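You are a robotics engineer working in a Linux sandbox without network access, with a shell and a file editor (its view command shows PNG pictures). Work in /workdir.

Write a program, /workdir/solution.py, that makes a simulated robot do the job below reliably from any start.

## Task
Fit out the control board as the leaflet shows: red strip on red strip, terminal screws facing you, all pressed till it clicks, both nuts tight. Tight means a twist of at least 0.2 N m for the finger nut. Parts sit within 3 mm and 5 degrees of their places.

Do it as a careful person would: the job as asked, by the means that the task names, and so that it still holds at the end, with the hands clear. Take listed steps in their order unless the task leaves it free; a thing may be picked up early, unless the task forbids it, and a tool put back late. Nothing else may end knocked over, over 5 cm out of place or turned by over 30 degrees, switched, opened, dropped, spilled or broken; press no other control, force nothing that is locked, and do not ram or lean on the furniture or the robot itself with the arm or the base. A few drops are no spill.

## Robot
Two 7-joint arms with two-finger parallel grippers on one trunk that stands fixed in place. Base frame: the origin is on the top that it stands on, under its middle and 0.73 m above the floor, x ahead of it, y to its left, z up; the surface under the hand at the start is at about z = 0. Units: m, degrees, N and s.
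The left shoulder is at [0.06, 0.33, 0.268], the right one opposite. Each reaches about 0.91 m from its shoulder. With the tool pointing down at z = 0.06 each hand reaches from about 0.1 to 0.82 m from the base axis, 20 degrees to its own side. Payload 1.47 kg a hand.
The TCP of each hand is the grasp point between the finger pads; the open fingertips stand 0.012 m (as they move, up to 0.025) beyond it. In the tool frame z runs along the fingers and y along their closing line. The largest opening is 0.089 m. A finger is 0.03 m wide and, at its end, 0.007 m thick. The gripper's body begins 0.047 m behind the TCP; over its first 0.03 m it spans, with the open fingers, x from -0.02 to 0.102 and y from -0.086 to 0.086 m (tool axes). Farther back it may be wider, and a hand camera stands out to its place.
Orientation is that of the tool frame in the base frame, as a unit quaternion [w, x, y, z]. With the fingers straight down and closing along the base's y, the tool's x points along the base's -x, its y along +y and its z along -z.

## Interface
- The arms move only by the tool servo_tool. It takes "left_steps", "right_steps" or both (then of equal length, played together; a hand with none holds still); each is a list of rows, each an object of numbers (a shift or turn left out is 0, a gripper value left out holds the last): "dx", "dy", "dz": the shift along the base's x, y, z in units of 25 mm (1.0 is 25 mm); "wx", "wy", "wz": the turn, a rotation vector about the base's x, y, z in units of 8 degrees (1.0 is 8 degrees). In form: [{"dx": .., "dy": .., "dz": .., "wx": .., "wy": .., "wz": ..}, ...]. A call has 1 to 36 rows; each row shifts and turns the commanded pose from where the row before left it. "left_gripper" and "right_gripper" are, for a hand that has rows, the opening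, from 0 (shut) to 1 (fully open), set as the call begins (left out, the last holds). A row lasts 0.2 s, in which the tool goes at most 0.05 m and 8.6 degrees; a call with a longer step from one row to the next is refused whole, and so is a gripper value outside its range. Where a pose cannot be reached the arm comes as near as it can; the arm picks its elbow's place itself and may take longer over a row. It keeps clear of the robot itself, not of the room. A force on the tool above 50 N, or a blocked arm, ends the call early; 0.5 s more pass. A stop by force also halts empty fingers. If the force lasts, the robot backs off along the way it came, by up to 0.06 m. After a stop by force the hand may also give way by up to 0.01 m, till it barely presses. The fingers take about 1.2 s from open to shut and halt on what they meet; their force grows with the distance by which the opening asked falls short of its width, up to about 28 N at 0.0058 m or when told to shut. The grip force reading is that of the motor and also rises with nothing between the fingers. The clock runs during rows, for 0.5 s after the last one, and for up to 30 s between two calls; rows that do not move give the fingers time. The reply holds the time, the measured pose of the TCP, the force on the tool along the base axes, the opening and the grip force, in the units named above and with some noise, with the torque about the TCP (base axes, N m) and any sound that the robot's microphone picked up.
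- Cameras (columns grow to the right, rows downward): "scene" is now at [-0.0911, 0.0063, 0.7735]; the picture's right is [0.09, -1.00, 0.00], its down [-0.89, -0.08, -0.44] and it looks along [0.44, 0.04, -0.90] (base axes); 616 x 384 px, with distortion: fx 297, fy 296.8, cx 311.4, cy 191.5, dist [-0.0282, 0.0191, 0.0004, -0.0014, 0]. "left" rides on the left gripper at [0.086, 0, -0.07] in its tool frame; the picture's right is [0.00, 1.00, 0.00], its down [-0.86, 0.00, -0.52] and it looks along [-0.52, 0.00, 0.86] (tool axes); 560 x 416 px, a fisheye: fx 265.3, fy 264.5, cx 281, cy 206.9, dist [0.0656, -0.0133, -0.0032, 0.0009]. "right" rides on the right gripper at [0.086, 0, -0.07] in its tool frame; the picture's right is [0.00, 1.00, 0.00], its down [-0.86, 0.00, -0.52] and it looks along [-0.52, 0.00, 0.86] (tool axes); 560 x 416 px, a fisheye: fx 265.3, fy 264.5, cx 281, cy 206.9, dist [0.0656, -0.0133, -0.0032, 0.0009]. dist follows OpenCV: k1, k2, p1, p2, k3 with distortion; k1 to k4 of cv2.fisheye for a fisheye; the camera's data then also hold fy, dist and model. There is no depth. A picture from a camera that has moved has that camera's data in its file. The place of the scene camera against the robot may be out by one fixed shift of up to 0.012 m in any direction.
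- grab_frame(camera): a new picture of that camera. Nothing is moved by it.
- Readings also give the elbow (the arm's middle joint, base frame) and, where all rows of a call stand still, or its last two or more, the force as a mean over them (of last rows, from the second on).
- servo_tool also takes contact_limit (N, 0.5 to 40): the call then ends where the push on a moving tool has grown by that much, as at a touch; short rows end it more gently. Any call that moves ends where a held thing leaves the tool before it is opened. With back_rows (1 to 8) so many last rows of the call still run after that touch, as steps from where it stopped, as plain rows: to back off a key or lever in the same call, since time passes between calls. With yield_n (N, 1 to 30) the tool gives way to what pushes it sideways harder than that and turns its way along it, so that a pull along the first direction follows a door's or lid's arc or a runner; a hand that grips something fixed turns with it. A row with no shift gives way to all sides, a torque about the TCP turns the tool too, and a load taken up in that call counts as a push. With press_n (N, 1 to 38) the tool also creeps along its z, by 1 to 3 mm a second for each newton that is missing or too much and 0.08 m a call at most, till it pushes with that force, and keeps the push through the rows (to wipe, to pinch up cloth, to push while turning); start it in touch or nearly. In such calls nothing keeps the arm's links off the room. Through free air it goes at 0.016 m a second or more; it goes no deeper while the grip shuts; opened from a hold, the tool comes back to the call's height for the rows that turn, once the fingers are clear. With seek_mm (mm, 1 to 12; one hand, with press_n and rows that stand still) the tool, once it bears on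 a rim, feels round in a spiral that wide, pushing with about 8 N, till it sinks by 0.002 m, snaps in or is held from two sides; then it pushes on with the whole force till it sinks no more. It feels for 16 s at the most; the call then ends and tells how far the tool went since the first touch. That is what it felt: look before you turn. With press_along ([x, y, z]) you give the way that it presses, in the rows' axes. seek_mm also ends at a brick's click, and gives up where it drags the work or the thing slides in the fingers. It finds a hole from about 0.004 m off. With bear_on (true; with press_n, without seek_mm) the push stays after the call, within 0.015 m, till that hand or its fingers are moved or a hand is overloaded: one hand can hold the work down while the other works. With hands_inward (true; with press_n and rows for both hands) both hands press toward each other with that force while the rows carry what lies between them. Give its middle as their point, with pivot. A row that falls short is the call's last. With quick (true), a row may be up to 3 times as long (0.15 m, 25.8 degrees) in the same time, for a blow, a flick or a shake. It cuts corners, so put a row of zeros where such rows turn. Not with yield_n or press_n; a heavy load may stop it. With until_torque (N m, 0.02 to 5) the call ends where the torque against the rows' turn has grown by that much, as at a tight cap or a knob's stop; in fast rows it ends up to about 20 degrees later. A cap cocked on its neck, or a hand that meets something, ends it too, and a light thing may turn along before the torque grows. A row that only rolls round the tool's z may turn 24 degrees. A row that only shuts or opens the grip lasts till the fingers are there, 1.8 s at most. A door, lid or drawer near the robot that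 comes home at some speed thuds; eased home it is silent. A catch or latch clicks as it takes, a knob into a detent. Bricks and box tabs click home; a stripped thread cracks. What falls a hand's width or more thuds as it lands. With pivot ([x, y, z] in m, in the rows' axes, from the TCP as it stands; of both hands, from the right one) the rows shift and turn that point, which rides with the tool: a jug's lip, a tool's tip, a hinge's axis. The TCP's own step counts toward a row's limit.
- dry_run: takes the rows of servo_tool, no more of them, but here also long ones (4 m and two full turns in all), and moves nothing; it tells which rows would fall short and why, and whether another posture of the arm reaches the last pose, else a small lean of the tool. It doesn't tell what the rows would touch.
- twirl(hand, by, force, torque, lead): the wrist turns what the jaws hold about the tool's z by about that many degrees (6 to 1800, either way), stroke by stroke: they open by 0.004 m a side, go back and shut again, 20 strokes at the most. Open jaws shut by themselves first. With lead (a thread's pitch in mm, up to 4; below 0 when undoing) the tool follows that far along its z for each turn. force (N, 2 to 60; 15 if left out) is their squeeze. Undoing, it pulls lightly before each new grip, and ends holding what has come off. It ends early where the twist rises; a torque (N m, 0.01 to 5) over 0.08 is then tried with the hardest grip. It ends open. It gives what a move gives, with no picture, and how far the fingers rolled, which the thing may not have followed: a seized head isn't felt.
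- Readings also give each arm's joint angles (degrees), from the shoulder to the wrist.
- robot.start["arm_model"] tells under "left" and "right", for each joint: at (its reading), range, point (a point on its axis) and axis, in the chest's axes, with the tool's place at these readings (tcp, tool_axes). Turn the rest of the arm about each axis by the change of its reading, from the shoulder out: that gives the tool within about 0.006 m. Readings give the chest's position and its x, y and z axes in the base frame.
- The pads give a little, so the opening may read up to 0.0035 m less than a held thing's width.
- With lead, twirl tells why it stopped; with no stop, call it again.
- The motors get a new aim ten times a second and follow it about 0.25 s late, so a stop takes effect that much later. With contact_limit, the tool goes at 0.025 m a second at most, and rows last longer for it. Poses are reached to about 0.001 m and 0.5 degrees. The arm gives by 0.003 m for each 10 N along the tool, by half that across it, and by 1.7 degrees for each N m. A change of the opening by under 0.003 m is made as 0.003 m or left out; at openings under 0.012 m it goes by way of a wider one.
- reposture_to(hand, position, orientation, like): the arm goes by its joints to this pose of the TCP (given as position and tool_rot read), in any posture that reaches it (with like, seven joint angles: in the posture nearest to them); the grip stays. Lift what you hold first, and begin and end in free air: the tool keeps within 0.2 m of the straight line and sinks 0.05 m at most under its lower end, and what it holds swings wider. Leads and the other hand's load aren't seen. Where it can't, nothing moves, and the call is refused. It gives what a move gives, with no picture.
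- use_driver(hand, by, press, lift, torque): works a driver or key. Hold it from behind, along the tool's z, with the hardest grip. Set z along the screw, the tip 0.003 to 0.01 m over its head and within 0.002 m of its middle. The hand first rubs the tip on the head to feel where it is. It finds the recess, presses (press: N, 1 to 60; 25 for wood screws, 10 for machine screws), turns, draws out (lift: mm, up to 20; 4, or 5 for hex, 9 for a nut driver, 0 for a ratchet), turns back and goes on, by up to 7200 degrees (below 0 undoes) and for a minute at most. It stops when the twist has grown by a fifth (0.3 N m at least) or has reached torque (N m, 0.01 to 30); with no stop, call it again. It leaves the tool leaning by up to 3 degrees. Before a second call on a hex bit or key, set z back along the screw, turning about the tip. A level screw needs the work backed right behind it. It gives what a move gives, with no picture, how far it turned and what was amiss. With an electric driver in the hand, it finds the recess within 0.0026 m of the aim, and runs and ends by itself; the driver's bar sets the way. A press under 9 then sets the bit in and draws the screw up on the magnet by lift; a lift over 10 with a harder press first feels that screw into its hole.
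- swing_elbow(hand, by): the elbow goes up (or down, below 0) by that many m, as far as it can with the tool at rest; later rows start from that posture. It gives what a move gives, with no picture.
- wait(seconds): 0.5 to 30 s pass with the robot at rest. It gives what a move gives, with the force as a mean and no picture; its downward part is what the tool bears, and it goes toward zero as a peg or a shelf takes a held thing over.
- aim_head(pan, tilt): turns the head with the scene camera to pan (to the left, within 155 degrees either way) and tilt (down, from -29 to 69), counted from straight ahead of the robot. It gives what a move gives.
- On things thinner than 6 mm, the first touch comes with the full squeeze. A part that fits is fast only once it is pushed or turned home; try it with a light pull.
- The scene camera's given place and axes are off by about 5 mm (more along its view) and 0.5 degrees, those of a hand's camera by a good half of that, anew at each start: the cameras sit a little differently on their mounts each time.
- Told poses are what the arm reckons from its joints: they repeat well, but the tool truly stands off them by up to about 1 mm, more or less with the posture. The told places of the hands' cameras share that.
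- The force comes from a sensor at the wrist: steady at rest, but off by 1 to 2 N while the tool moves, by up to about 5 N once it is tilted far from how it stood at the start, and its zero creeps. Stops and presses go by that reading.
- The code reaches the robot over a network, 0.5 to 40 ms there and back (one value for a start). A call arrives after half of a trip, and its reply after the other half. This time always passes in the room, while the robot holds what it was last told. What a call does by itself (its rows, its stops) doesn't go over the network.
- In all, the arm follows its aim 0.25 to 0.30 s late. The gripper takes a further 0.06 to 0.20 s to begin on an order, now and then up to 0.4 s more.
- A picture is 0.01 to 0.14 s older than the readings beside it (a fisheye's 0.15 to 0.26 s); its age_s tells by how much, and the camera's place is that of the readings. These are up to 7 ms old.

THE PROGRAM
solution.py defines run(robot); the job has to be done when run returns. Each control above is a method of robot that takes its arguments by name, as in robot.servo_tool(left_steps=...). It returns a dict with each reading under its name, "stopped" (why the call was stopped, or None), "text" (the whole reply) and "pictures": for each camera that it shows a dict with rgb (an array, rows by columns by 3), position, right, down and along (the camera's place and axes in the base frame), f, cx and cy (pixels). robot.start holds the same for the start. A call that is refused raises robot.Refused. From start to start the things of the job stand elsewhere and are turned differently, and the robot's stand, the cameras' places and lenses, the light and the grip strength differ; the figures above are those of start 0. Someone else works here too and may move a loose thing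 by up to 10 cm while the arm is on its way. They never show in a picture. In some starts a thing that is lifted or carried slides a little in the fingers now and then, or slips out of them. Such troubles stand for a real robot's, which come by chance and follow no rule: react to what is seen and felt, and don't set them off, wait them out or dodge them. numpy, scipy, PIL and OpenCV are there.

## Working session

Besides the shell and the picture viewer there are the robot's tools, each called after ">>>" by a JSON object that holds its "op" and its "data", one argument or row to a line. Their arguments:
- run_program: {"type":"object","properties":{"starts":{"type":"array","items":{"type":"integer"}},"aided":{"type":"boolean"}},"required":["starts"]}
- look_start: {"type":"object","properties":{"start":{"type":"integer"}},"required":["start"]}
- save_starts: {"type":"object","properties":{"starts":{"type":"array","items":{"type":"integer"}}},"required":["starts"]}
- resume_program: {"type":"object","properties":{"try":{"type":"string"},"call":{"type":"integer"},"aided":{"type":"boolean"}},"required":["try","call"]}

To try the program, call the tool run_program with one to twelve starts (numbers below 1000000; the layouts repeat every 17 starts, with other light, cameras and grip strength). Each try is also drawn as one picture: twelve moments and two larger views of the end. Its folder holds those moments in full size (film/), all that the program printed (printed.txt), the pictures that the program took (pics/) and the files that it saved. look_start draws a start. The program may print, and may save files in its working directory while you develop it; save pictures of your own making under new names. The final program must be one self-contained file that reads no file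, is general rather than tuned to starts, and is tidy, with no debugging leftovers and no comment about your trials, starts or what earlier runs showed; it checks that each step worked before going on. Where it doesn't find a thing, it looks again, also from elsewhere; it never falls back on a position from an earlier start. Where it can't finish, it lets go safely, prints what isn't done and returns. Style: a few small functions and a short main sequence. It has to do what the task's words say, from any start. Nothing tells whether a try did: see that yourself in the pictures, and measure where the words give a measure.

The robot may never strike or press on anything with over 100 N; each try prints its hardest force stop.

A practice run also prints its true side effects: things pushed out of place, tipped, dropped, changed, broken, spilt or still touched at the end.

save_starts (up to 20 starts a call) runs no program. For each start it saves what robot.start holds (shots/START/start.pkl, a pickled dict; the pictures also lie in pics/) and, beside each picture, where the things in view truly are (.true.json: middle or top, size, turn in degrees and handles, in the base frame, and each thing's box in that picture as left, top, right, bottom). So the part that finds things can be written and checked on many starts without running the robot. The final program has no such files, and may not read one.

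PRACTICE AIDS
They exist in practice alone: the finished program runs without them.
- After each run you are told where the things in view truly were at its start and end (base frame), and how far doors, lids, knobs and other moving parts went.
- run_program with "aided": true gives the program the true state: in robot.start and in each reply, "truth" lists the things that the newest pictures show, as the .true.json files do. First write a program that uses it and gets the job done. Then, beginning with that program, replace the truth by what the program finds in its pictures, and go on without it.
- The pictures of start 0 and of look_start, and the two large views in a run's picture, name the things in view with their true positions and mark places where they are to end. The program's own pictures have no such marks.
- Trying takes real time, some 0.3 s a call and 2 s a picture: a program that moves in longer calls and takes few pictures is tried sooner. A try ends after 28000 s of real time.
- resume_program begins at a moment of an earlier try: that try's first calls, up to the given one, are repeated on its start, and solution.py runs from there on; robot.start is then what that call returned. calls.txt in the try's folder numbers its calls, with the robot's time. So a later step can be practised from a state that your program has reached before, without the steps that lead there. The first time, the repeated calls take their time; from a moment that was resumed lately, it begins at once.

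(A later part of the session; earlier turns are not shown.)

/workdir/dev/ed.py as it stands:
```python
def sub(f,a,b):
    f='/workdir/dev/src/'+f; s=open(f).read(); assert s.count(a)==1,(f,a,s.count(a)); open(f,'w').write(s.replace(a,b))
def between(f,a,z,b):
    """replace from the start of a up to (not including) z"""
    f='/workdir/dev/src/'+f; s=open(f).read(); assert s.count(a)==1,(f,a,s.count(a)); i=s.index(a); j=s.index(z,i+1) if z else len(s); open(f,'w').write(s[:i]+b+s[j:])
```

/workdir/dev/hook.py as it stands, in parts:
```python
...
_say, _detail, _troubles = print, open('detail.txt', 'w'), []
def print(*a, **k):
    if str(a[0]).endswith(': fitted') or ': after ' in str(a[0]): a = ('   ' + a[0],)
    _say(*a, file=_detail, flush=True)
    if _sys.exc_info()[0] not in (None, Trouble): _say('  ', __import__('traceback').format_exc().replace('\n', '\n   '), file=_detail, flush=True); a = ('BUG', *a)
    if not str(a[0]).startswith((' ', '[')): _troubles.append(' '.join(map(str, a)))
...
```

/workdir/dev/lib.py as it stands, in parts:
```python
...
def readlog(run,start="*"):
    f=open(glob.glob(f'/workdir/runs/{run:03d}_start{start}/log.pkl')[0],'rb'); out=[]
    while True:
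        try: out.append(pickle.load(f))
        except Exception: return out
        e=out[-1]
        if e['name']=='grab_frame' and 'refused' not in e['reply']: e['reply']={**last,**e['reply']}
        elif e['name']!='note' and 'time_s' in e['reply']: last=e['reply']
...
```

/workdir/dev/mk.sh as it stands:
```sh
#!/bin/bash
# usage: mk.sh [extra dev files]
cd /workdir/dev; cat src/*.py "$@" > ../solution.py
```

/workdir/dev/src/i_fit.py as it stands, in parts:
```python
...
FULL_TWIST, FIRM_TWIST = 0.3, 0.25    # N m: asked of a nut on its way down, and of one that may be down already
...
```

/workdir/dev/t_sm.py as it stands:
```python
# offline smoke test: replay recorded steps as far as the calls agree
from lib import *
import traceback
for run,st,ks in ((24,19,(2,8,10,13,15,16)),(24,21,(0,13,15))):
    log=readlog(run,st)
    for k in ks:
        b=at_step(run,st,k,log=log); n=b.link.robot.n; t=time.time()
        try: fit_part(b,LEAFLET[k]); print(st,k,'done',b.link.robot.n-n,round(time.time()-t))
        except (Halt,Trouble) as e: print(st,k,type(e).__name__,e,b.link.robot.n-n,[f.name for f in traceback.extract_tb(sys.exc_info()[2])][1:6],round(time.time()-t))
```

```bash
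cd /workdir/dev; export OMP_NUM_THREADS=1 OPENBLAS_NUM_THREADS=1; grep -n twirl ../runs/029_start112/calls.txt; sed -n '/^def screw_home/,/^@dataclass/p' src/i_fit.py
cat > x12.py <<'E'

def _run(robot):
    q = robot.grab_frame(camera='right')
    _say([(t['centre'], t['yaw'], t['tilt']) for t in q['truth'] if 'nut' in t['name'] and t['centre'][2] > .03])
E
./mk.sh hook.py x12.py
```

```text
374:374 753.9 s twirl
377:377 807.2 s twirl
380:380 858.5 s twirl
383:383 892.7 s twirl
386:386 930.6 s twirl
389:389 968.3 s twirl
392:392 1009.5 s twirl
395:395 1044.0 s twirl
398:398 1059.4 s twirl
432:432 1172.9 s twirl
435:435 1225.8 s twirl
438:438 1287.3 s twirl
441:441 1319.8 s twirl
def screw_home(arm, seat):
    """Starts the nut on its thread and turns it, in a deep grip, till it is down and tight; takes it off if it jams."""
    arm.press(4)
    arm.servo([{'wz': -2}] * 6 + [{}], press_n=4)
    arm.press(1, 4)
    if level(arm, seat) < 3.3:
        raise Trouble('the nut slips over the thread')
    deep, width = NUT.grips[0]
    start, rolled, stops = arm.tool[:3, 3] - (arm.load[1] - deep)[2, 3] * Z, 0, []
    arm.load = NUT, deep
    while rolled < 2 * NUT_TRAVEL and len(stops) < 3:
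        by, force, torque = (720, 15 + 10 * len(stops), FULL_TWIST) if rolled < NUT_TRAVEL else (180, 60, FIRM_TWIST)
        arm.set_opening(width + 0.008)
        arm.move(pose(arm.aim[:3, :3], start - min(rolled, NUT_TRAVEL) / 360 * THREAD_PITCH * MM * Z), 0.004, 2)
        reply = arm.twirl(by=by, force=force, torque=torque, lead=THREAD_PITCH)
        rolled += abs(reply['fingers rolled'])
        arm.check_load()
        if reply['stopped']:
            if rolled > 0.75 * NUT_TRAVEL and is_tight(reply['stopped']):
                print(f'{NUT.name}: after {rolled:.0f} degrees, {reply["stopped"]}')
                return
            stops.append(reply['stopped'])
    for _ in range(3):
        arm.twirl(by=-1080, force=25, lead=-THREAD_PITCH)
        if arm.reading('grip_force') > 8:
            break
    else:
        arm.load = None
    raise Trouble(f'the nut does not go down and come tight: {stops}')


@dataclass
```

>>> {"op": "resume_program", "data": {
  "try": "029_start112",
  "call": 398,
  "aided": true
}}

```text
start 112: the program ran to its end; ended at 950 s after 1 calls; force stops 0; side effects: cb nut0 is still touched; picture: runs/033_start112/film.png
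truly, at the start (base frame, m): bridge pillar middle [0.336, 0.166, 0.013], turned -124.0 degrees; bridge pillar middle [0.182, 0.079, 0.013], turned 169.0 degrees; fan bridge middle [0.099, 0.183, 0.007], turned 176.0 degrees; blue motor driver middle [0.422, 0.001, 0.007], turned -178.0 degrees; blue motor driver middle [0.197, -0.132, 0.007], turned -137.0 degrees; blue motor driver middle [0.403, -0.257, 0.007], turned 19.0 degrees; blue motor driver middle [0.171, -0.321, 0.007], turned -166.0 degrees; gold motor driver middle [0.203, -0.202, 0.007], turned -34.0 degrees; gold motor driver middle [0.166, 0.038, 0.007], turned -1.0 degrees; radio module middle [0.235, 0.195, 0.007], turned 78.0 degrees; ten amp fuse middle [0.375, 0.05, 0.002], turned 143.0 degrees; fifteen amp fuse middle [0.166, -0.233, 0.002], turned 12.0 degrees; twenty amp fuse middle [0.103, -0.244, 0.002], turned -82.0 degrees; terminal block middle [0.423, 0.078, 0.006], turned 171.0 degrees; terminal block middle [0.244, -0.197, 0.006], turned 175.0 degrees; terminal block middle [0.407, -0.064, 0.006], turned 40.0 degrees
truly, at the end (base frame, m): bridge pillar middle [0.324, 0.116, 0.027], turned -157.0 degrees; fan bridge middle [0.324, 0.019, 0.047], turned -90.0 degrees; blue motor driver middle [0.422, 0.001, 0.007], turned -178.0 degrees; blue motor driver middle [0.197, -0.132, 0.007], turned -137.0 degrees; blue motor driver middle [0.403, -0.257, 0.007], turned 19.0 degrees; blue motor driver middle [0.171, -0.321, 0.007], turned -166.0 degrees; gold motor driver middle [0.203, -0.202, 0.007], turned -34.0 degrees; gold motor driver middle [0.166, 0.038, 0.007], turned -1.0 degrees; radio module middle [0.232, 0.2, 0.007], turned 90.0 degrees; ten amp fuse middle [0.375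, 0.05, 0.002], turned 143.0 degrees; fifteen amp fuse middle [0.166, -0.233, 0.002], turned 12.0 degrees; twenty amp fuse middle [0.103, -0.244, 0.002], turned -82.0 degrees; terminal block middle [0.423, 0.078, 0.006], turned 171.0 degrees; terminal block middle [0.244, -0.197, 0.006], turned 175.0 degrees; terminal block middle [0.407, -0.064, 0.006], turned 40.0 degrees; finger nut middle [0.324, 0.116, 0.05], turned -157.0 degrees
[([0.324, 0.116, 0.05], -157.0, 0)]
0 troubles; [] calls 1 real 1 cpu 1 MB 86
```

```bash
cd /workdir/dev; export OMP_NUM_THREADS=1 OPENBLAS_NUM_THREADS=1; PYTHONPATH=. python - <<'E'
from ed import *
sub('i_fit.py','(720, 15 + 10 * len(stops), FULL_TWIST)','(600, 15 + 10 * len(stops), FULL_TWIST)')
E
awk 'length>120{print FILENAME": "FNR}' src/*.py; rm -rf old/src_run34; cp -r src old/src_run34; ./mk.sh hook.py; python -m py_compile ../solution.py && echo compiled; timeout 300 python t_sm.py 2>&1 | tail -5
```

```text
compiled
19 15 Halt 1281 servo_tool grab_frame 3 ['fit_part', 'fetch', 'aim', 'find', 'study'] 8
19 16 Halt 1476 servo_tool reposture_to 14 ['fit_part', 'line_up', 'travel', 'park', 'travel'] 15
21 0 Halt 89 servo_tool reposture_to 17 ['fit_part', 'fetch', 'hand_over', 'travel', 'glide'] 18
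21 13 done 22 17
21 15 Halt 1686 servo_tool grab_frame 3 ['fit_part', 'fetch', 'aim', 'find', 'study'] 6
```

>>> {"op": "run_program", "data": {
  "starts": [127,128,129,130,131,132,133,134,135]
}}

```text
start 127: the program ran to its end; ended at 2948 s after 1524 calls; force stops 0; side effects: none; picture: runs/034_start127/film.png
truly, at the start (base frame, m): bridge pillar middle [0.427, 0.198, 0.013], turned 12.0 degrees; bridge pillar middle [0.239, 0.133, 0.013], turned 31.0 degrees; fan bridge middle [0.292, 0.225, 0.007], turned 1.0 degrees; blue motor driver middle [0.291, -0.271, 0.007], turned 139.0 degrees; blue motor driver middle [0.544, -0.284, 0.007], turned -80.0 degrees; blue motor driver middle [0.275, -0.156, 0.007], turned -65.0 degrees; blue motor driver middle [0.128, -0.114, 0.007], turned -33.0 degrees; gold motor driver middle [0.212, 0.063, 0.007], turned -47.0 degrees; gold motor driver middle [0.348, -0.36, 0.007], turned -27.0 degrees; radio module middle [0.385, 0.397, 0.007], turned 117.0 degrees; ten amp fuse middle [0.428, 0.076, 0.002], turned -100.0 degrees; fifteen amp fuse middle [0.198, -0.143, 0.002], turned -23.0 degrees; twenty amp fuse middle [0.273, -0.32, 0.002], turned 76.0 degrees; terminal block middle [0.386, -0.273, 0.006], turned 112.0 degrees; terminal block middle [0.223, -0.289, 0.006], turned -173.0 degrees; terminal block middle [0.486, -0.262, 0.006], turned -60.0 degrees
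truly, at the end (base frame, m): bridge pillar middle [0.374, -0.075, 0.027], turned 74.0 degrees; fan bridge middle [0.374, 0.019, 0.047], turned 90.0 degrees; radio module middle [0.334, -0.022, 0.019], turned -90.0 degrees; ten amp fuse middle [0.304, 0.092, 0.021], turned 90.0 degrees; fifteen amp fuse middle [0.304, 0.066, 0.021], turned 90.0 degrees; twenty amp fuse middle [0.304, 0.04, 0.021], turned 90.0 degrees; terminal block middle [0.3, 0.006, 0.021], turned -90.0 degrees; terminal block middle [0.3, -0.022, 0.021], turned -89.0 degrees; terminal block middle [0.3, -0.05, 0.021], turned -90.0 degrees; finger nut middle [0.374, -0.076, 0.05], turned -37.0 degrees; finger nut middle [0.374, 0.116, 0.05], turned 72.0 degrees; sun gear middle [0.332, -0.524, 0.018], turned -90.0 degrees; planet gear middle [0.252, -0.524, 0.006], turned -90.0 degrees; motor lead plug middle [0.187, 0.627, 0.005], turned -90.0 degrees; gear drive base middle [0.325, -0.69, 0.02], turned -90.0 degrees; planet gear middle [0.252, -0.442, 0.006], turned -83.0 degrees
10 troubles; terminal block: the right hand fell short: stopped in row 1 (right hand): the held thing left the tool; the commanded pose is now the measured one calls 1524 real 4513 cpu 562 MB 413

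start 128: the program ran to its end; ended at 3442 s after 1803 calls; force stops 0; side effects: none; picture: runs/034_start128/film.png
truly, at the start (base frame, m): bridge pillar middle [0.228, 0.007, 0.013], turned 13.0 degrees; bridge pillar middle [0.268, 0.241, 0.013], turned -92.0 degrees; fan bridge middle [0.093, 0.162, 0.007], turned -109.0 degrees; blue motor driver middle [0.505, -0.318, 0.007], turned 74.0 degrees; blue motor driver middle [0.45, -0.06, 0.007], turned 73.0 degrees; blue motor driver middle [0.093, -0.152, 0.007], turned -169.0 degrees; blue motor driver middle [0.222, 0.066, 0.007], turned 68.0 degrees; gold motor driver middle [0.147, -0.021, 0.007], turned -104.0 degrees; gold motor driver middle [0.233, -0.3, 0.007], turned -169.0 degrees; radio module middle [0.466, 0.069, 0.007], turned -120.0 degrees; ten amp fuse middle [0.202, -0.094, 0.002], turned -177.0 degrees; fifteen amp fuse middle [0.232, -0.038, 0.002], turned 15.0 degrees; twenty amp fuse middle [0.42, 0.097, 0.002], turned -162.0 degrees; terminal block middle [0.288, -0.192, 0.006], turned 165.0 degrees; terminal block middle [0.39, -0.325, 0.006], turned 115.0 degrees; terminal block middle [0.392, -0.116, 0.01], turned 99.0 degrees
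truly, at the end (base frame, m): bridge pillar middle [0.374, -0.076, 0.027], turned -139.0 degrees; fan bridge middle [0.373, 0.02, 0.047], turned -90.0 degrees; radio module middle [0.334, -0.022, 0.019], turned -90.0 degrees; ten amp fuse middle [0.304, 0.092, 0.021], turned 89.0 degrees; fifteen amp fuse middle [0.304, 0.066, 0.021], turned -90.0 degrees; twenty amp fuse middle [0.304, 0.04, 0.021], turned -90.0 degrees; terminal block middle [0.3, -0.05, 0.021], turned -90.0 degrees; terminal block middle [0.3, -0.022, 0.021], turned -90.0 degrees; terminal block middle [0.3, 0.006, 0.021], turned -90.0 degrees; finger nut middle [0.374, -0.076, 0.05], turned -45.0 degrees; finger nut middle [0.374, 0.116, 0.05], turned 168.0 degrees; sun gear middle [0.332, -0.524, 0.018], turned -90.0 degrees; planet gear middle [0.252, -0.524, 0.006], turned -90.0 degrees; gear drive base middle [0.325, -0.69, 0.02], turned -90.0 degrees; planet gear middle [0.252, -0.442, 0.006], turned -83.0 degrees; planet gear middle [0.334, -0.442, 0.006], turned -76.0 degrees
13 troubles; fan bridge: reposture_to was refused: it found no way there; nothing moved calls 1803 real 4992 cpu 698 MB 432

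start 129: the program ran to its end; ended at 3190 s after 1451 calls; force stops 1, the hardest at 50 N; side effects: none; picture: runs/034_start129/film.png
truly, at the start (base frame, m): bridge pillar middle [0.336, 0.166, 0.013], turned -124.0 degrees; bridge pillar middle [0.182, 0.079, 0.013], turned 169.0 degrees; fan bridge middle [0.099, 0.183, 0.007], turned 176.0 degrees; blue motor driver middle [0.422, 0.001, 0.007], turned -178.0 degrees; blue motor driver middle [0.197, -0.132, 0.007], turned -137.0 degrees; blue motor driver middle [0.403, -0.257, 0.007], turned 19.0 degrees; blue motor driver middle [0.171, -0.321, 0.007], turned -166.0 degrees; gold motor driver middle [0.203, -0.202, 0.007], turned -34.0 degrees; gold motor driver middle [0.166, 0.038, 0.007], turned -1.0 degrees; radio module middle [0.235, 0.195, 0.007], turned 78.0 degrees; ten amp fuse middle [0.375, 0.05, 0.002], turned 143.0 degrees; fifteen amp fuse middle [0.166, -0.233, 0.002], turned 12.0 degrees; twenty amp fuse middle [0.103, -0.244, 0.002], turned -82.0 degrees; terminal block middle [0.423, 0.078, 0.006], turned 171.0 degrees; terminal block middle [0.244, -0.197, 0.006], turned 175.0 degrees; terminal block middle [0.407, -0.064, 0.006], turned 40.0 degrees
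truly, at the end (base frame, m): bridge pillar middle [0.323, -0.076, 0.027], turned -150.0 degrees; fan bridge middle [0.323, 0.02, 0.047], turned 90.0 degrees; radio module middle [0.284, -0.022, 0.019], turned -90.0 degrees; ten amp fuse middle [0.254, 0.092, 0.021], turned -91.0 degrees; fifteen amp fuse middle [0.254, 0.066, 0.021], turned -91.0 degrees; twenty amp fuse middle [0.254, 0.04, 0.021], turned 90.0 degrees; terminal block middle [0.25, -0.022, 0.021], turned -90.0 degrees; terminal block middle [0.25, -0.05, 0.021], turned -90.0 degrees; terminal block middle [0.25, 0.006, 0.021], turned -90.0 degrees; finger nut middle [0.324, 0.116, 0.05], turned -151.0 degrees; finger nut middle [0.324, -0.076, 0.05], turned -112.0 degrees; sun gear middle [0.282, -0.524, 0.018], turned -90.0 degrees; planet gear middle [0.202, -0.524, 0.006], turned -90.0 degrees; gear drive base middle [0.275, -0.69, 0.02], turned -90.0 degrees; planet gear middle [0.284, -0.442, 0.006], turned -76.0 degrees; motor lead plug middle [0.137, 0.627, 0.005], turned -90.0 degrees
4 troubles; 15 A fuse: the 15 A fuse does not come up calls 1451 real 4736 cpu 941 MB 526

start 130: the program ran to its end; ended at 2297 s after 1053 calls; force stops 0; side effects: none; picture: runs/034_start130/film.png
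truly, at the start (base frame, m): bridge pillar middle [0.454, 0.048, 0.013], turned -68.0 degrees; bridge pillar middle [0.18, 0.068, 0.013], turned 84.0 degrees; fan bridge middle [0.367, 0.216, 0.007], turned 22.0 degrees; blue motor driver middle [0.216, -0.071, 0.007], turned 177.0 degrees; blue motor driver middle [0.207, 0.141, 0.007], turned -74.0 degrees; blue motor driver middle [0.157, -0.046, 0.007], turned -38.0 degrees; blue motor driver middle [0.225, -0.01, 0.007], turned -11.0 degrees; gold motor driver middle [0.125, 0.112, 0.007], turned 134.0 degrees; gold motor driver middle [0.276, -0.263, 0.007], turned 142.0 degrees; radio module middle [0.242, 0.32, 0.007], turned 61.0 degrees; ten amp fuse middle [0.48, -0.295, 0.002], turned -150.0 degrees; fifteen amp fuse middle [0.144, -0.112, 0.002], turned -9.0 degrees; twenty amp fuse middle [0.235, -0.187, 0.002], turned -4.0 degrees; terminal block middle [0.089, -0.056, 0.006], turned -33.0 degrees; terminal block middle [0.455, -0.21, 0.006], turned 162.0 degrees; terminal block middle [0.469, -0.073, 0.006], turned -57.0 degrees
truly, at the end (base frame, m): bridge pillar middle [0.374, -0.076, 0.027], turned -152.0 degrees; fan bridge middle [0.374, 0.019, 0.047], turned 90.0 degrees; radio module middle [0.334, -0.022, 0.019], turned -90.0 degrees; ten amp fuse middle [0.304, 0.092, 0.021], turned -90.0 degrees; fifteen amp fuse middle [0.304, 0.066, 0.021], turned 89.0 degrees; twenty amp fuse middle [0.304, 0.04, 0.021], turned 90.0 degrees; terminal block middle [0.3, -0.05, 0.021], turned -90.0 degrees; terminal block middle [0.3, 0.006, 0.021], turned -90.0 degrees; terminal block middle [0.3, -0.022, 0.021], turned -90.0 degrees; finger nut middle [0.374, -0.076, 0.05], turned 128.0 degrees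; finger nut middle [0.374, 0.116, 0.05], turned 177.0 degrees; sun gear middle [0.332, -0.524, 0.018], turned -90.0 degrees; planet gear middle [0.252, -0.524, 0.006], turned -90.0 degrees; gear drive base middle [0.325, -0.69, 0.02], turned -90.0 degrees; planet gear middle [0.252, -0.442, 0.006], turned -83.0 degrees; planet gear middle [0.334, -0.442, 0.006], turned -76.0 degrees
2 troubles; fan bridge: the fan bridge does not come to rest at its place calls 1053 real 3526 cpu 570 MB 521

start 131: the program ran to its end; ended at 2782 s after 1198 calls; force stops 0; side effects: none; picture: runs/034_start131/film.png
truly, at the start (base frame, m): bridge pillar middle [0.308, 0.176, 0.013], turned -45.0 degrees; bridge pillar middle [0.11, 0.151, 0.013], turned -116.0 degrees; fan bridge middle [0.301, 0.069, 0.007], turned 159.0 degrees; blue motor driver middle [0.056, -0.428, 0.007], turned -43.0 degrees; blue motor driver middle [0.408, -0.094, 0.007], turned -93.0 degrees; blue motor driver middle [0.093, -0.205, 0.007], turned 44.0 degrees; blue motor driver middle [0.451, -0.386, 0.007], turned 89.0 degrees; gold motor driver middle [0.12, -0.403, 0.007], turned 147.0 degrees; gold motor driver middle [0.233, -0.377, 0.007], turned 50.0 degrees; radio module middle [0.164, -0.04, 0.007], turned 97.0 degrees; ten amp fuse middle [0.196, -0.188, 0.002], turned 164.0 degrees; fifteen amp fuse middle [0.375, -0.488, 0.002], turned -34.0 degrees; twenty amp fuse middle [0.118, -0.052, 0.002], turned 55.0 degrees; terminal block middle [0.163, -0.167, 0.006], turned -13.0 degrees; terminal block middle [0.416, -0.273, 0.006], turned 68.0 degrees; terminal block middle [0.171, -0.33, 0.006], turned -162.0 degrees
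truly, at the end (base frame, m): bridge pillar middle [0.323, -0.226, 0.027], turned -78.0 degrees; fan bridge middle [0.324, -0.13, 0.047], turned -90.0 degrees; radio module middle [0.284, -0.172, 0.019], turned -90.0 degrees; ten amp fuse middle [0.254, -0.058, 0.021], turned -90.0 degrees; fifteen amp fuse middle [0.254, -0.084, 0.021], turned -90.0 degrees; twenty amp fuse middle [0.254, -0.11, 0.021], turned -90.0 degrees; terminal block middle [0.25, -0.2, 0.021], turned -90.0 degrees; terminal block middle [0.25, -0.144, 0.021], turned -90.0 degrees; terminal block middle [0.25, -0.172, 0.021], turned -90.0 degrees; finger nut middle [0.324, -0.226, 0.05], turned 78.0 degrees; finger nut middle [0.324, -0.034, 0.05], turned 161.0 degrees; planet gear middle [0.284, -0.592, 0.006], turned -76.0 degrees; sun gear middle [0.282, -0.674, 0.018], turned -90.0 degrees; planet gear middle [0.202, -0.592, 0.006], turned -83.0 degrees; planet gear middle [0.202, -0.674, 0.006], turned -90.0 degrees; ring gear middle [0.416, -0.625, 0.006], turned -90.0 degrees
3 troubles; pillar: the pillar does not come to rest at its place calls 1198 real 4212 cpu 756 MB 408

start 132: the program ran to its end; ended at 2729 s after 1214 calls; force stops 0; side effects: none; picture: runs/034_start132/film.png
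truly, at the start (base frame, m): bridge pillar middle [0.276, -0.034, 0.013], turned -113.0 degrees; bridge pillar middle [0.368, 0.166, 0.013], turned 89.0 degrees; fan bridge middle [0.161, 0.105, 0.007], turned -68.0 degrees; blue motor driver middle [0.225, -0.182, 0.007], turned 17.0 degrees; blue motor driver middle [0.461, -0.249, 0.007], turned -123.0 degrees; blue motor driver middle [0.164, -0.193, 0.007], turned -154.0 degrees; blue motor driver middle [0.542, -0.438, 0.007], turned -144.0 degrees; gold motor driver middle [0.25, -0.349, 0.007], turned -146.0 degrees; gold motor driver middle [0.227, -0.3, 0.007], turned 175.0 degrees; radio module middle [0.276, 0.004, 0.007], turned 85.0 degrees; ten amp fuse middle [0.166, -0.326, 0.002], turned -31.0 degrees; fifteen amp fuse middle [0.277, -0.405, 0.002], turned 52.0 degrees; twenty amp fuse middle [0.455, -0.146, 0.002], turned 136.0 degrees; terminal block middle [0.417, -0.041, 0.006], turned -55.0 degrees; terminal block middle [0.396, -0.327, 0.01], turned -36.0 degrees; terminal block middle [0.498, -0.398, 0.006], turned -77.0 degrees
truly, at the end (base frame, m): bridge pillar middle [0.373, -0.276, 0.027], turned 74.0 degrees; fan bridge middle [0.374, -0.181, 0.047], turned -90.0 degrees; blue motor driver middle [0.374, -0.194, 0.024], turned -90.0 degrees; gold motor driver middle [0.374, -0.222, 0.024], turned -90.0 degrees; radio module middle [0.334, -0.222, 0.019], turned -90.0 degrees; ten amp fuse middle [0.304, -0.108, 0.022], turned -92.0 degrees; fifteen amp fuse middle [0.304, -0.134, 0.021], turned -90.0 degrees; twenty amp fuse middle [0.304, -0.16, 0.021], turned -90.0 degrees; terminal block middle [0.3, -0.222, 0.021], turned -90.0 degrees; terminal block middle [0.3, -0.194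, 0.021], turned -90.0 degrees; terminal block middle [0.3, -0.25, 0.021], turned -90.0 degrees; finger nut middle [0.374, -0.084, 0.05], turned 164.0 degrees; finger nut middle [0.374, -0.276, 0.05], turned -130.0 degrees; planet gear middle [0.252, -0.642, 0.006], turned -83.0 degrees; planet gear middle [0.334, -0.642, 0.006], turned -76.0 degrees; sun gear middle [0.332, -0.724, 0.018], turned -90.0 degrees
5 troubles; fan bridge: the right hand was stopped: stopped (right hand): the held thing left the tool; the commanded pose is now the measured one calls 1214 real 4361 cpu 757 MB 519

start 133: the program ran to its end; ended at 2344 s after 1126 calls; force stops 0; side effects: none; picture: runs/034_start133/film.png
truly, at the start (base frame, m): bridge pillar middle [0.19, -0.017, 0.013], turned 176.0 degrees; bridge pillar middle [0.457, 0.042, 0.013], turned -63.0 degrees; fan bridge middle [0.342, 0.209, 0.007], turned -2.0 degrees; blue motor driver middle [0.177, -0.222, 0.007], turned -119.0 degrees; blue motor driver middle [0.262, -0.359, 0.007], turned 49.0 degrees; blue motor driver middle [0.463, -0.098, 0.007], turned -124.0 degrees; blue motor driver middle [0.533, -0.229, 0.007], turned -74.0 degrees; gold motor driver middle [0.101, -0.235, 0.007], turned -120.0 degrees; gold motor driver middle [0.201, -0.322, 0.007], turned -50.0 degrees; radio module middle [0.46, 0.09, 0.007], turned 20.0 degrees; ten amp fuse middle [0.24, -0.091, 0.002], turned -79.0 degrees; fifteen amp fuse middle [0.219, -0.23, 0.002], turned 122.0 degrees; twenty amp fuse middle [0.445, -0.141, 0.004], turned -34.0 degrees; terminal block middle [0.226, -0.039, 0.006], turned -55.0 degrees; terminal block middle [0.465, -0.204, 0.006], turned -96.0 degrees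; terminal block middle [0.457, 0.002, 0.006], turned 106.0 degrees
truly, at the end (base frame, m): bridge pillar middle [0.373, -0.076, 0.027], turned -143.0 degrees; fan bridge middle [0.374, 0.02, 0.047], turned 90.0 degrees; radio module middle [0.334, -0.022, 0.019], turned -90.0 degrees; ten amp fuse middle [0.304, 0.092, 0.021], turned 90.0 degrees; fifteen amp fuse middle [0.304, 0.066, 0.021], turned -91.0 degrees; twenty amp fuse middle [0.304, 0.04, 0.021], turned 90.0 degrees; terminal block middle [0.3, 0.006, 0.021], turned -91.0 degrees; terminal block middle [0.3, -0.05, 0.021], turned -90.0 degrees; terminal block middle [0.3, -0.022, 0.021], turned -90.0 degrees; finger nut middle [0.374, -0.076, 0.05], turned 51.0 degrees; finger nut middle [0.374, 0.116, 0.05], turned -64.0 degrees; sun gear middle [0.332, -0.524, 0.018], turned -90.0 degrees; planet gear middle [0.252, -0.524, 0.006], turned -90.0 degrees; motor lead plug middle [0.187, 0.627, 0.005], turned -90.0 degrees; gear drive base middle [0.325, -0.69, 0.02], turned -90.0 degrees; planet gear middle [0.252, -0.442, 0.006], turned -83.0 degrees
1 troubles; 20 A fuse: the left fingers shut to 0.0 mm, not to 21.3 mm calls 1126 real 3420 cpu 471 MB 371

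start 134: the program ran to its end; ended at 2587 s after 1223 calls; force stops 0; side effects: none; picture: runs/034_start134/film.png
truly, at the start (base frame, m): bridge pillar middle [0.464, 0.346, 0.013], turned 11.0 degrees; bridge pillar middle [0.146, 0.272, 0.013], turned 157.0 degrees; fan bridge middle [0.196, 0.16, 0.007], turned -149.0 degrees; blue motor driver middle [0.289, -0.119, 0.007], turned -17.0 degrees; blue motor driver middle [0.15, -0.016, 0.007], turned 168.0 degrees; blue motor driver middle [0.42, -0.045, 0.008], turned -122.0 degrees; blue motor driver middle [0.467, 0.106, 0.007], turned -148.0 degrees; gold motor driver middle [0.474, -0.214, 0.007], turned -41.0 degrees; gold motor driver middle [0.259, -0.203, 0.007], turned 9.0 degrees; radio module middle [0.328, 0.263, 0.007], turned 61.0 degrees; ten amp fuse middle [0.357, 0.15, 0.002], turned -32.0 degrees; fifteen amp fuse middle [0.39, -0.188, 0.006], turned -153.0 degrees; twenty amp fuse middle [0.351, -0.325, 0.002], turned 4.0 degrees; terminal block middle [0.218, -0.061, 0.006], turned 143.0 degrees; terminal block middle [0.289, -0.286, 0.006], turned 138.0 degrees; terminal block middle [0.472, -0.04, 0.006], turned -130.0 degrees
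truly, at the end (base frame, m): bridge pillar middle [0.374, -0.076, 0.027], turned 165.0 degrees; fan bridge middle [0.374, 0.019, 0.047], turned -90.0 degrees; radio module middle [0.334, -0.022, 0.019], turned -90.0 degrees; ten amp fuse middle [0.304, 0.092, 0.021], turned -91.0 degrees; fifteen amp fuse middle [0.304, 0.066, 0.021], turned 89.0 degrees; twenty amp fuse middle [0.304, 0.04, 0.021], turned -90.0 degrees; terminal block middle [0.3, 0.006, 0.021], turned -90.0 degrees; terminal block middle [0.3, -0.022, 0.021], turned -90.0 degrees; terminal block middle [0.3, -0.05, 0.021], turned -90.0 degrees; finger nut middle [0.374, 0.116, 0.05], turned -177.0 degrees; finger nut middle [0.374, -0.076, 0.05], turned 109.0 degrees; sun gear middle [0.332, -0.524, 0.018], turned -90.0 degrees; planet gear middle [0.252, -0.524, 0.006], turned -90.0 degrees; gear drive base middle [0.325, -0.69, 0.02], turned -90.0 degrees; planet gear middle [0.252, -0.442, 0.006], turned -83.0 degrees; planet gear middle [0.334, -0.442, 0.006], turned -76.0 degrees
4 troubles; terminal block: the right hand was stopped: stopped (right hand): the held thing left the tool; the commanded pose is now the measured one calls 1223 real 3941 cpu 552 MB 416

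start 135: the program ran to its end; ended at 2186 s after 989 calls; force stops 0; side effects: none; picture: runs/034_start135/film.png
truly, at the start (base frame, m): bridge pillar middle [0.086, 0.104, 0.013], turned 162.0 degrees; bridge pillar middle [0.161, 0.111, 0.013], turned -112.0 degrees; fan bridge middle [0.35, 0.243, 0.007], turned -176.0 degrees; blue motor driver middle [0.103, -0.182, 0.007], turned -44.0 degrees; blue motor driver middle [0.318, 0.181, 0.007], turned 111.0 degrees; blue motor driver middle [0.073, -0.08, 0.007], turned -122.0 degrees; blue motor driver middle [0.254, -0.243, 0.007], turned -121.0 degrees; gold motor driver middle [0.508, -0.319, 0.007], turned 74.0 degrees; gold motor driver middle [0.186, -0.293, 0.007], turned 79.0 degrees; radio module middle [0.315, 0.352, 0.007], turned 152.0 degrees; ten amp fuse middle [0.244, 0.033, 0.002], turned -35.0 degrees; fifteen amp fuse middle [0.453, -0.031, 0.002], turned -19.0 degrees; twenty amp fuse middle [0.169, 0.043, 0.002], turned 145.0 degrees; terminal block middle [0.206, -0.12, 0.006], turned -139.0 degrees; terminal block middle [0.289, -0.16, 0.006], turned -107.0 degrees; terminal block middle [0.491, -0.269, 0.006], turned -157.0 degrees
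truly, at the end (base frame, m): bridge pillar middle [0.374, -0.075, 0.027], turned 101.0 degrees; bridge pillar middle [0.374, 0.116, 0.027], turned -172.0 degrees; fan bridge middle [0.374, 0.019, 0.047], turned -90.0 degrees; radio module middle [0.334, -0.022, 0.019], turned -90.0 degrees; ten amp fuse middle [0.304, 0.092, 0.021], turned 90.0 degrees; fifteen amp fuse middle [0.304, 0.066, 0.021], turned 90.0 degrees; twenty amp fuse middle [0.304, 0.04, 0.021], turned -90.0 degrees; terminal block middle [0.3, -0.022, 0.021], turned -90.0 degrees; terminal block middle [0.3, -0.05, 0.021], turned -90.0 degrees; terminal block middle [0.3, 0.006, 0.021], turned -90.0 degrees; finger nut middle [0.374, -0.076, 0.05], turned -88.0 degrees; finger nut middle [0.374, 0.116, 0.05], turned 157.0 degrees; sun gear middle [0.332, -0.524, 0.018], turned -90.0 degrees; planet gear middle [0.252, -0.524, 0.006], turned -90.0 degrees; motor lead plug middle [0.187, 0.627, 0.005], turned -90.0 degrees; gear drive base middle [0.325, -0.69, 0.02], turned -90.0 degrees
0 troubles; [] calls 989 real 3292 cpu 423 MB 406
```

```bash
cd /workdir/dev; export OMP_NUM_THREADS=1 OPENBLAS_NUM_THREADS=1; for s in 127 128 129 130 131 132 133 134 135; do echo "== $s"; grep -v "^   " ../runs/034_start$s/detail.txt | awk '/^\[/{l=$1" "$3; next}{print l": "$0}' | cut -c1-150; grep "after" ../runs/034_start$s/detail.txt; done; python verify.py 34 2>&1 | cut -c1-220
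```

```text
== 127
[s1] 191: blue driver: the fingers met something on their way to the blue driver
[s6] 496: radio module: the left hand was stopped: stopped (left hand): the held thing left the tool; the commanded pose is now the measured one
[s6] 496: radio module: the right hand fell short: out of reach
[s6] 496: radio module: the right fingers shut to 0.0 mm, not to 13.3 mm
[s6] 496: radio module: too little of the radio module stands out of the fingers
[s6] 496: radio module: the right fingers shut to 0.0 mm, not to 20.2 mm
[s6] 496: radio module: the right fingers shut to 0.0 mm, not to 13.3 mm
[s7] 880: 10 A fuse: the 10 A fuse has left the right hand
[s7] 880: 10 A fuse: the left hand was stopped: stopped (right hand): the held thing left the tool; the commanded pose is now the measured one
[s11] 1195: terminal block: the right hand fell short: stopped in row 1 (right hand): the held thing left the tool; the commanded pose is now the meas
   finger nut: after 2076 degrees, the twist at the wrist rose to the torque asked for
   finger nut: after 2241 degrees, the twist at the wrist rose to the torque asked for
== 128
[s0] 72: blue driver: the right hand fell short: stopped in row 2 (right hand): the held thing left the tool; the commanded pose is now the measured o
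[s3] 330: blue driver: the left hand was stopped: stopped (left hand): the held thing left the tool; the commanded pose is now the measured one
[s6] 560: radio module: the right hand was stopped: stopped (right hand): the held thing left the tool; the commanded pose is now the measured one
[s6] 560: radio module: the left hand was stopped: stopped (left hand): the held thing left the tool; the commanded pose is now the measured one
[s6] 560: radio module: the left fingers shut to 13.7 mm, not to 20.2 mm
[s6] 560: radio module: too little of the radio module stands out of the fingers
[s6] 560: radio module: the left fingers shut to 13.2 mm, not to 20.2 mm
[s6] 560: radio module: the left fingers shut to 12.7 mm, not to 20.2 mm
[s6] 560: radio module: the left fingers shut to 13.2 mm, not to 20.2 mm
[s6] 560: radio module: the right hand was stopped: stopped (right hand): the held thing left the tool; the commanded pose is now the measured one
[s15] 1576: fan bridge: reposture_to was refused: it found no way there; nothing moved
[s15] 1576: fan bridge: the right hand finds no clear way
[s15] 1576: fan bridge: reposture_to was refused: it found no way there; nothing moved
   finger nut: after 2082 degrees, the twist at the wrist rose to the torque asked for
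   finger nut: after 2091 degrees, the twist at the wrist rose to the torque asked for
== 129
[s3] 300: blue driver: the blue driver does not go into its place
[s8] 718: 15 A fuse: the right fingers shut to 0.0 mm, not to 21.3 mm
[s8] 718: 15 A fuse: the 15 A fuse does not come up
[s8] 718: 15 A fuse: the 15 A fuse does not come up
   finger nut: after 2113 degrees, the twist at the wrist rose to the torque asked for
   finger nut: after 2153 degrees, the twist at the wrist rose to the torque asked for
== 130
[s12] 747: terminal block: the right hand was stopped: stopped (right hand): the held thing left the tool; the commanded pose is now the measured one
[s15] 912: fan bridge: the fan bridge does not come to rest at its place
   finger nut: after 2083 degrees, the twist at the wrist rose to the torque asked for
   finger nut: after 2094 degrees, the twist at the wrist rose to the torque asked for
== 131
[s1] 121: blue driver: the right fingers shut to 0.0 mm, not to 20.2 mm
[s6] 514: radio module: the radio module does not click home
[s14] 958: pillar: the pillar does not come to rest at its place
   finger nut: after 2094 degrees, the twist at the wrist rose to the torque asked for
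   finger nut: after 2084 degrees, the twist at the wrist rose to the torque asked for
== 132
[s0] 72: blue driver: the right hand was stopped: stopped (right hand): the held thing left the tool; the commanded pose is now the measured one
[s7] 504: 10 A fuse: the right fingers shut to 0.0 mm, not to 23.9 mm
[s14] 929: pillar: the left hand fell short: stopped in row 4 (left hand): the held thing left the tool; the commanded pose is now the measured one
[s14] 929: pillar: the fingers met something on their way to the pillar
[s15] 1036: fan bridge: the right hand was stopped: stopped (right hand): the held thing left the tool; the commanded pose is now the measured one
   finger nut: after 2105 degrees, the twist at the wrist rose to the torque asked for
   finger nut: after 2142 degrees, the twist at the wrist rose to the torque asked for
== 133
[s9] 655: 20 A fuse: the left fingers shut to 0.0 mm, not to 21.3 mm
   finger nut: after 2070 degrees, it turns too hard, or the strokes slip, at about 0.29 N m
   finger nut: after 2100 degrees, the twist at the wrist rose to the torque asked for
== 134
[s0] 71: blue driver: the left hand fell short: stopped in row 4 (left hand): the held thing left the tool; the commanded pose is now the measured one
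[s1] 232: blue driver: too little of the blue driver stands out of the fingers
[s3] 406: blue driver: the fingers met something on their way to the blue driver
[s11] 861: terminal block: the right hand was stopped: stopped (right hand): the held thing left the tool; the commanded pose is now the measured one
   finger nut: after 2271 degrees, the twist at the wrist rose to the torque asked for
   finger nut: after 2068 degrees, the twist at the wrist rose to the torque asked for
== 135
   finger nut: after 2079 degrees, the twist at the wrist rose to the torque asked for
   finger nut: after 2446 degrees, the twist at the wrist rose to the torque asked for
127 snaps 13 ['heard: thud'] [(600, ''), (600, ''), (600, ''), (276, 'T'), (600, ''), (600, ''), (600, ''), (441, 'T')] polarity margin [302 252 239 270 261 282 662]
128 snaps 13 ['heard: thud'] [(600, ''), (600, ''), (600, ''), (282, 'T'), (600, ''), (600, ''), (600, ''), (291, 'T')] polarity margin [178 174 160 293 303 339 479]
129 snaps 13 [] [(600, ''), (600, ''), (600, ''), (313, 'T'), (600, ''), (600, ''), (600, ''), (353, 'T')] polarity margin [153 142 230 286 303 334 485]
130 snaps 13 ['heard: thud'] [(600, ''), (600, ''), (600, ''), (283, 'T'), (600, ''), (600, ''), (600, ''), (294, 'T')] polarity margin [174 214 296 341 352 377 706]
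131 snaps 14 ['heard: pop'] [(600, ''), (600, ''), (600, ''), (294, 'T'), (600, ''), (600, ''), (600, ''), (284, 'T')] polarity margin [173 221 295 384 395 418 658]
132 snaps 13 [] [(600, ''), (600, ''), (600, ''), (305, 'T'), (600, ''), (600, ''), (600, ''), (342, 'T')] polarity margin [166 200 192 271 302 316 615]
133 snaps 13 [] [(600, ''), (600, ''), (600, ''), (270, 'it turns too hard, or the strokes slip, at about 0.29 N m'), (600, ''), (600, ''), (600, ''), (300, 'T')] polarity margin [170 161 244 275 285 337 584]
134 snaps 13 ['heard: thud'] [(600, ''), (600, ''), (600, ''), (471, 'T'), (600, ''), (600, ''), (600, ''), (268, 'T')] polarity margin [169 278 335 427 411 428 801]
135 snaps 13 [] [(600, ''), (600, ''), (600, ''), (279, 'T'), (600, ''), (600, ''), (600, ''), (465, ''), (180, ''), (1, 'T')] polarity margin [ 76 162 253 302 335 356 727]
```

```bash
cd /workdir/dev; export OMP_NUM_THREADS=1 OPENBLAS_NUM_THREADS=1; sed -n '/^\[s7\]/,$p' ../runs/034_start132/detail.txt | cut -c1-170; python - <<'E'
from lib import *
log=readlog(34,132)
for e in log:
    if e['name']!='note' and 'text' in e['reply'] and e['name']!='grab_frame':
        h=re.findall('^heard.*',e['reply']['text'],re.M)
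        if h: print(e['n'],[s for s in e['stack'] if s not in('call','servo')][:3],h)
E
```

```text
[s7] call 504 t=962 real=1606 cpu=240
   study 507 10 A fuse [ 165. -327.    2.] views 1 [('10 A f', 599, 0.88), ('10 A f', 395, 0.77), ('10 A f', 205, 0.53)]
   take 514 10 A fuse [ 167. -326.    2.] right move pitch -31
10 A fuse: the right fingers shut to 0.0 mm, not to 23.9 mm
   study 527 10 A fuse [ 167. -326.    3.] views 1 [('10 A f', 572, 0.88), ('10 A f', 399, 0.79), ('10 A f', 220, 0.6)]
   drag 533 10 A fuse [ 162. -330.    2.] right
   study 542 10 A fuse [ 184. -324.    2.] views 1 [('10 A f', 224, 0.65), ('10 A f', 165, 0.62)]
   take 552 10 A fuse [ 198. -320.    3.] right move pitch -31
   study 565 10 A fuse [310.  60.   2.] views 1 [('10 A f', 547, 0.78), ('10 A f', 170, 0.55), ('10 A f', 121, 0.53)]
   take 569 10 A fuse [310.  60.   2.] right pass pitch 0
   gauge 582 right [-1.2  0.3  0.4  0.2 -0.4  0.7]
   gauge 589 left [-0.4 -0.   1.2  0.   0.1 -0. ]
   track 595 [-0.2  0.4 -0.2] match 0.74
   enter 595 left ok pecks 1 [ 0.7 -0.6  4.6] tool[0.6 0.6] F[-1.  2.  5.] o5.3
   finish 598 ok calls 4 [-0.8  0.1 -1.4] tool[-0.9 -0.1] F[ 0. -0.  0.] o10.7
   10 A fuse: fitted
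[s8] call 605 t=1162 real=1886 cpu=282
   study 608 15 A fuse [ 276. -404.    2.] views 1 [('15 A f', 370, 0.85), ('15 A f', 292, 0.83), ('15 A f', 272, 0.7)]
   take 612 15 A fuse [ 276. -405.    2.] right move pitch -22
   study 630 15 A fuse [325.  30.   2.] views 1 [('15 A f', 527, 0.86), ('15 A f', 291, 0.7), ('radio ', 237, 0.62)]
   take 634 15 A fuse [325.  30.   2.] right pass pitch 0
   gauge 648 right [-0.8  0.1  0.1  0.1  2.2  1.5]
   gauge 655 left [-0.7  0.   1.   0.   0.4 -0. ]
   track 659 [-0.   0.3  0.1] match 0.74
   enter 659 left ok pecks 1 [ 0.5 -1.2  4.4] tool[0.5 1.2] F[-1.  2.  5.] o5.3
   finish 662 ok calls 4 [-0.8 -0.9 -1.6] tool[-0.8  0.9] F[ 0. -0.  0.] o10.7
   15 A fuse: fitted
[s9] call 669 t=1279 real=2046 cpu=309
   study 672 20 A fuse [ 455. -146.    2.] views 1 [('20 A f', 463, 0.84), ('20 A f', 399, 0.72), ('gold d', 373, 0.61)]
   take 679 20 A fuse [ 454. -146.    2.] right pass pitch 0
   gauge 693 right [-0.8  0.1  0.2 -0.   1.2  0.6]
   gauge 700 left [-0.1  0.  -0.  -0.   1.1 -0. ]
   track 704 [ 0.3 -0.1 -0. ] match 0.74
   enter 704 left ok pecks 1 [ 0.2 -0.2  5.2] tool[0.2 0.2] F[-0.  0.  5.] o5.3
   finish 707 ok calls 4 [-0.2  0.2 -1. ] tool[-0.2 -0.2] F[ 0. -0.  0.] o10.7
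   20 A fuse: fitted
[s10] call 714 t=1364 real=2172 cpu=323
   study 717 terminal block [ 396. -327.   10.] views 1 [('termin', 539, 0.78), ('termin', 517, 0.72), ('termin', 406, 0.74)]
   take 725 terminal block [ 396. -327.   10.] right pass pitch 0
   gauge 738 right [-0.8  0.1 -0.6  0.6 -2.7  0.3]
   gauge 745 left [-0.6 -0.  -0.3 -0.   0.5 -0. ]
   track 752 [ 0.4 -0.6  0.1] match 0.79
   enter 752 left ok pecks 1 [-0.7 -0.2  3.4] tool[0.2 0.7] F[ 0. -1. -0.] o12.5
   finish 755 ok calls 4 [-0.1  0.7 -0.6] tool[-0.7  0.1] F[ 0. -0. -0.] o18.5
   terminal block: fitted
[s11] call 762 t=1452 real=2305 cpu=342
   study 766 terminal block [416. -41.   6.] views 1 [('termin', 546, 0.83), ('termin', 518, 0.75), ('termin', 411, 0.8)]
   take 770 terminal block [417. -42.   6.] left pass pitch 0
   gauge 782 left [-0.  -0.1 -0.4  0.1  1.2 -0. ]
   gauge 789 right [ 0.1  0.  -0.5  0.  -1.7 -0. ]
   track 821 [-0.8  0.2  0.4] match 0.78
   enter 821 right ok pecks 3 [1.5 0.2 3.7] tool[-1.4  0.2] F[3. 0. 1.] o15.2
   finish 830 ok calls 4 [ 0.6 -0.6 -0.8] tool[-0.6 -0.6] F[ 1. -1.  4.] o20.8
   terminal block: fitted
[s12] call 837 t=1552 real=2435 cpu=356
   study 842 terminal block [ 498. -397.    6.] views 1 [('termin', 542, 0.82), ('termin', 522, 0.76), ('termin', 399, 0.8)]
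   take 846 terminal block [ 497. -397.    6.] right move pitch -12
   study 863 terminal block [280.  30.   6.] views 2 [('termin', 961, 0.77), ('termin', 927, 0.72), ('termin', 831, 0.76)]
   take 870 terminal block [281.  31.   7.] right pass pitch -22
   gauge 884 right [-0.5 -0.2  0.9  0.4 -3.2  0.4]
   gauge 891 left [ 0.5  0.  -0.5 -0.   0.1  0. ]
   track 896 [ 0.9 -0.  -0.4] match 0.77
   enter 896 left ok pecks 1 [-0.5  0.1  4.4] tool[-0.   0.5] F[ 0. -3.  0.] o12.5
   finish 899 ok calls 4 [0.3 0.  0.5] tool[-0.  -0.3] F[ 0. -0. -0.] o18.5
   terminal block: fitted
[s13] call 906 t=1691 real=2653 cpu=390
   study 909 pillar [275. -33.  13.] views 1 [('pillar', 494, 0.73), ('pillar', 274, 0.67), ('pillar', 274, 0.67)]
   take 913 pillar [276. -33.  13.] left fit pitch 0
   track 921 [-0.6  0.3  0. ] match 0.76
   enter 921 left ok pecks 1 [-0.5 -0.2 34.3] tool[0.4 0.6] F[ 0. -0. -0.] o14.0
   finish 924 ok calls 3 [-1.2  0.7 -0.6] tool[-0.7  1.2] F[ 1. -1.  2.] o14.0
   pillar: fitted
[s14] call 929 t=1740 real=2736 cpu=406
   study 932 pillar [368. 166.  13.] views 1 [('pillar', 484, 0.68), ('pillar', 227, 0.58), ('pillar', 227, 0.58)]
   take 936 pillar [368. 166.  13.] left fit pitch 0
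pillar: the left hand fell short: stopped in row 4 (left hand): the held thing left the tool; the commanded pose is now the measured one
   study 980 pillar [ 327. -656.    7.] views 1 []
   study 983 pillar [ 267. -641.    7.] views 1 []
   study 992 pillar [ 341. -655.    7.] views 3 [('pillar', 654, 0.5), ('pillar', 651, 0.49)]
   take 996 pillar [ 345. -651.    7.] right pass pitch 0
pillar: the fingers met something on their way to the pillar
   study 1004 pillar [ 345. -651.    7.] views 1 []
   study 1007 pillar [ 266. -649.    7.] views 1 []
   study 1010 pillar [ 239. -651.    7.] views 1 []
   study 1016 pillar [369. 167.  13.] views 1 [('pillar', 429, 0.86), ('pillar', 183, 0.68), ('pillar', 183, 0.68)]
   take 1020 pillar [369. 166.  13.] right fit pitch 0
   track 1028 [-0.6 -0.1 -0.1] match 0.76
   enter 1028 right ok pecks 1 [-0.3  0.2 34. ] tool[ 0.7 -0.6] F[1. 2. 2.] o14.0
   finish 1031 ok calls 3 [-0.4  0.4  1.2] tool[ 0.4 -0.4] F[1. 2. 2.] o14.0
   pillar: fitted
[s15] call 1036 t=1940 real=3043 cpu=469
   study 1040 fan bridge [161. 103.   7.] views 1 [('fan br', 8273, 0.85), ('fan br', 3412, 0.76)]
   take 1046 fan bridge [161. 105.   7.] right fit pitch 0
fan bridge: the right hand was stopped: stopped (right hand): the held thing left the tool; the commanded pose is now the measured one
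   study 1094 fan bridge [313. -21.   7.] views 2 [('fan br', 16537, 0.87), ('fan br', 7315, 0.76)]
   take 1098 fan bridge [314. -18.  24.] right move pitch -31
   study 1111 fan bridge [220.  15.  24.] views 1 [('fan br', 8235, 0.86), ('fan br', 4770, 0.77)]
   take 1115 fan bridge [220.  15.   7.] right fit pitch 0
   track 1123 [-0.3 -0.7 -0.1] match 0.78
   enter 1123 right ok pecks 1 [0.5 0.4 8.1] tool[0.4 0.6] F[1. 4. 2.] o40.0
   finish 1126 ok calls 3 [0.4 0.6 1. ] tool[0.6 0.5] F[1. 1. 0.] o40.0
   fan bridge: fitted
[s16] call 1131 t=2204 real=3574 cpu=677
   study 1139 finger nut [312. -80.  21.] views 2 []
   study 1142 finger nut [252. 101.   7.] views 1 [('finger', 502, 0.82), ('finger', 410, 0.81), ('finger', 396, 0.83)]
   take 1146 finger nut [252. 100.   7.] left fit pitch 0
   track 1154 [ 1.1  0.1 -0.2] match 0.8
   enter 1154 left ok pecks 1 [-1.   0.2  6.1] tool[-0.2  1.1] F[-5.  5.  6.] o25.5
   finger nut: after 2105 degrees, the twist at the wrist rose to the torque asked for
   finish 1157 ok calls 15 [-0.5  1.5  0.9] tool[-0.8  1.4] F[-0.  0. -0.] o38.5
   finger nut: fitted
[s17] call 1174 t=2486 real=4057 cpu=741
   study 1177 finger nut [306.   7.   7.] views 1 []
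   study 1180 finger nut [327. -26.   7.] views 1 [('finger', 563, 0.84), ('finger', 489, 0.85), ('finger', 470, 0.82)]
   take 1183 finger nut [323. -25.   7.] left fit pitch 0
   track 1192 [ 0.6  0.1 -0.4] match 0.72
   enter 1192 left ok pecks 1 [0.5 0.5 6. ] tool[ 0.5 -0. ] F[-2.  5.  4.] o26.0
   finger nut: after 2142 degrees, the twist at the wrist rose to the torque asked for
   finish 1195 ok calls 15 [0.1 0.9 0. ] tool[-0.9  0. ] F[-0.  0.  0.] o38.7
   finger nut: fitted
[END] calls 1214 real 4361 cpu 757
209 ['press', 'press_home', 'g'] ['heard: snap']
250 ['press', 'press_home', 'g'] ['heard: snap']
298 ['press', 'press_home', 'g'] ['heard: snap']
382 ['press', 'press_home', 'g'] ['heard: snap']
429 ['press', 'press_home', 'g'] ['heard: snap']
474 ['press', 'press_home', 'g'] ['heard: snap']
499 ['press', 'press_home', 'g'] ['heard: snap']
600 ['press', 'press_home', 'g'] ['heard: snap']
664 ['press', 'press_home', 'g'] ['heard: snap']
709 ['press', 'press_home', 'g'] ['heard: snap']
757 ['press', 'press_home', 'g'] ['heard: snap']
832 ['press', 'press_home', 'g'] ['heard: snap']
901 ['press', 'press_home', 'g'] ['heard: snap']
```

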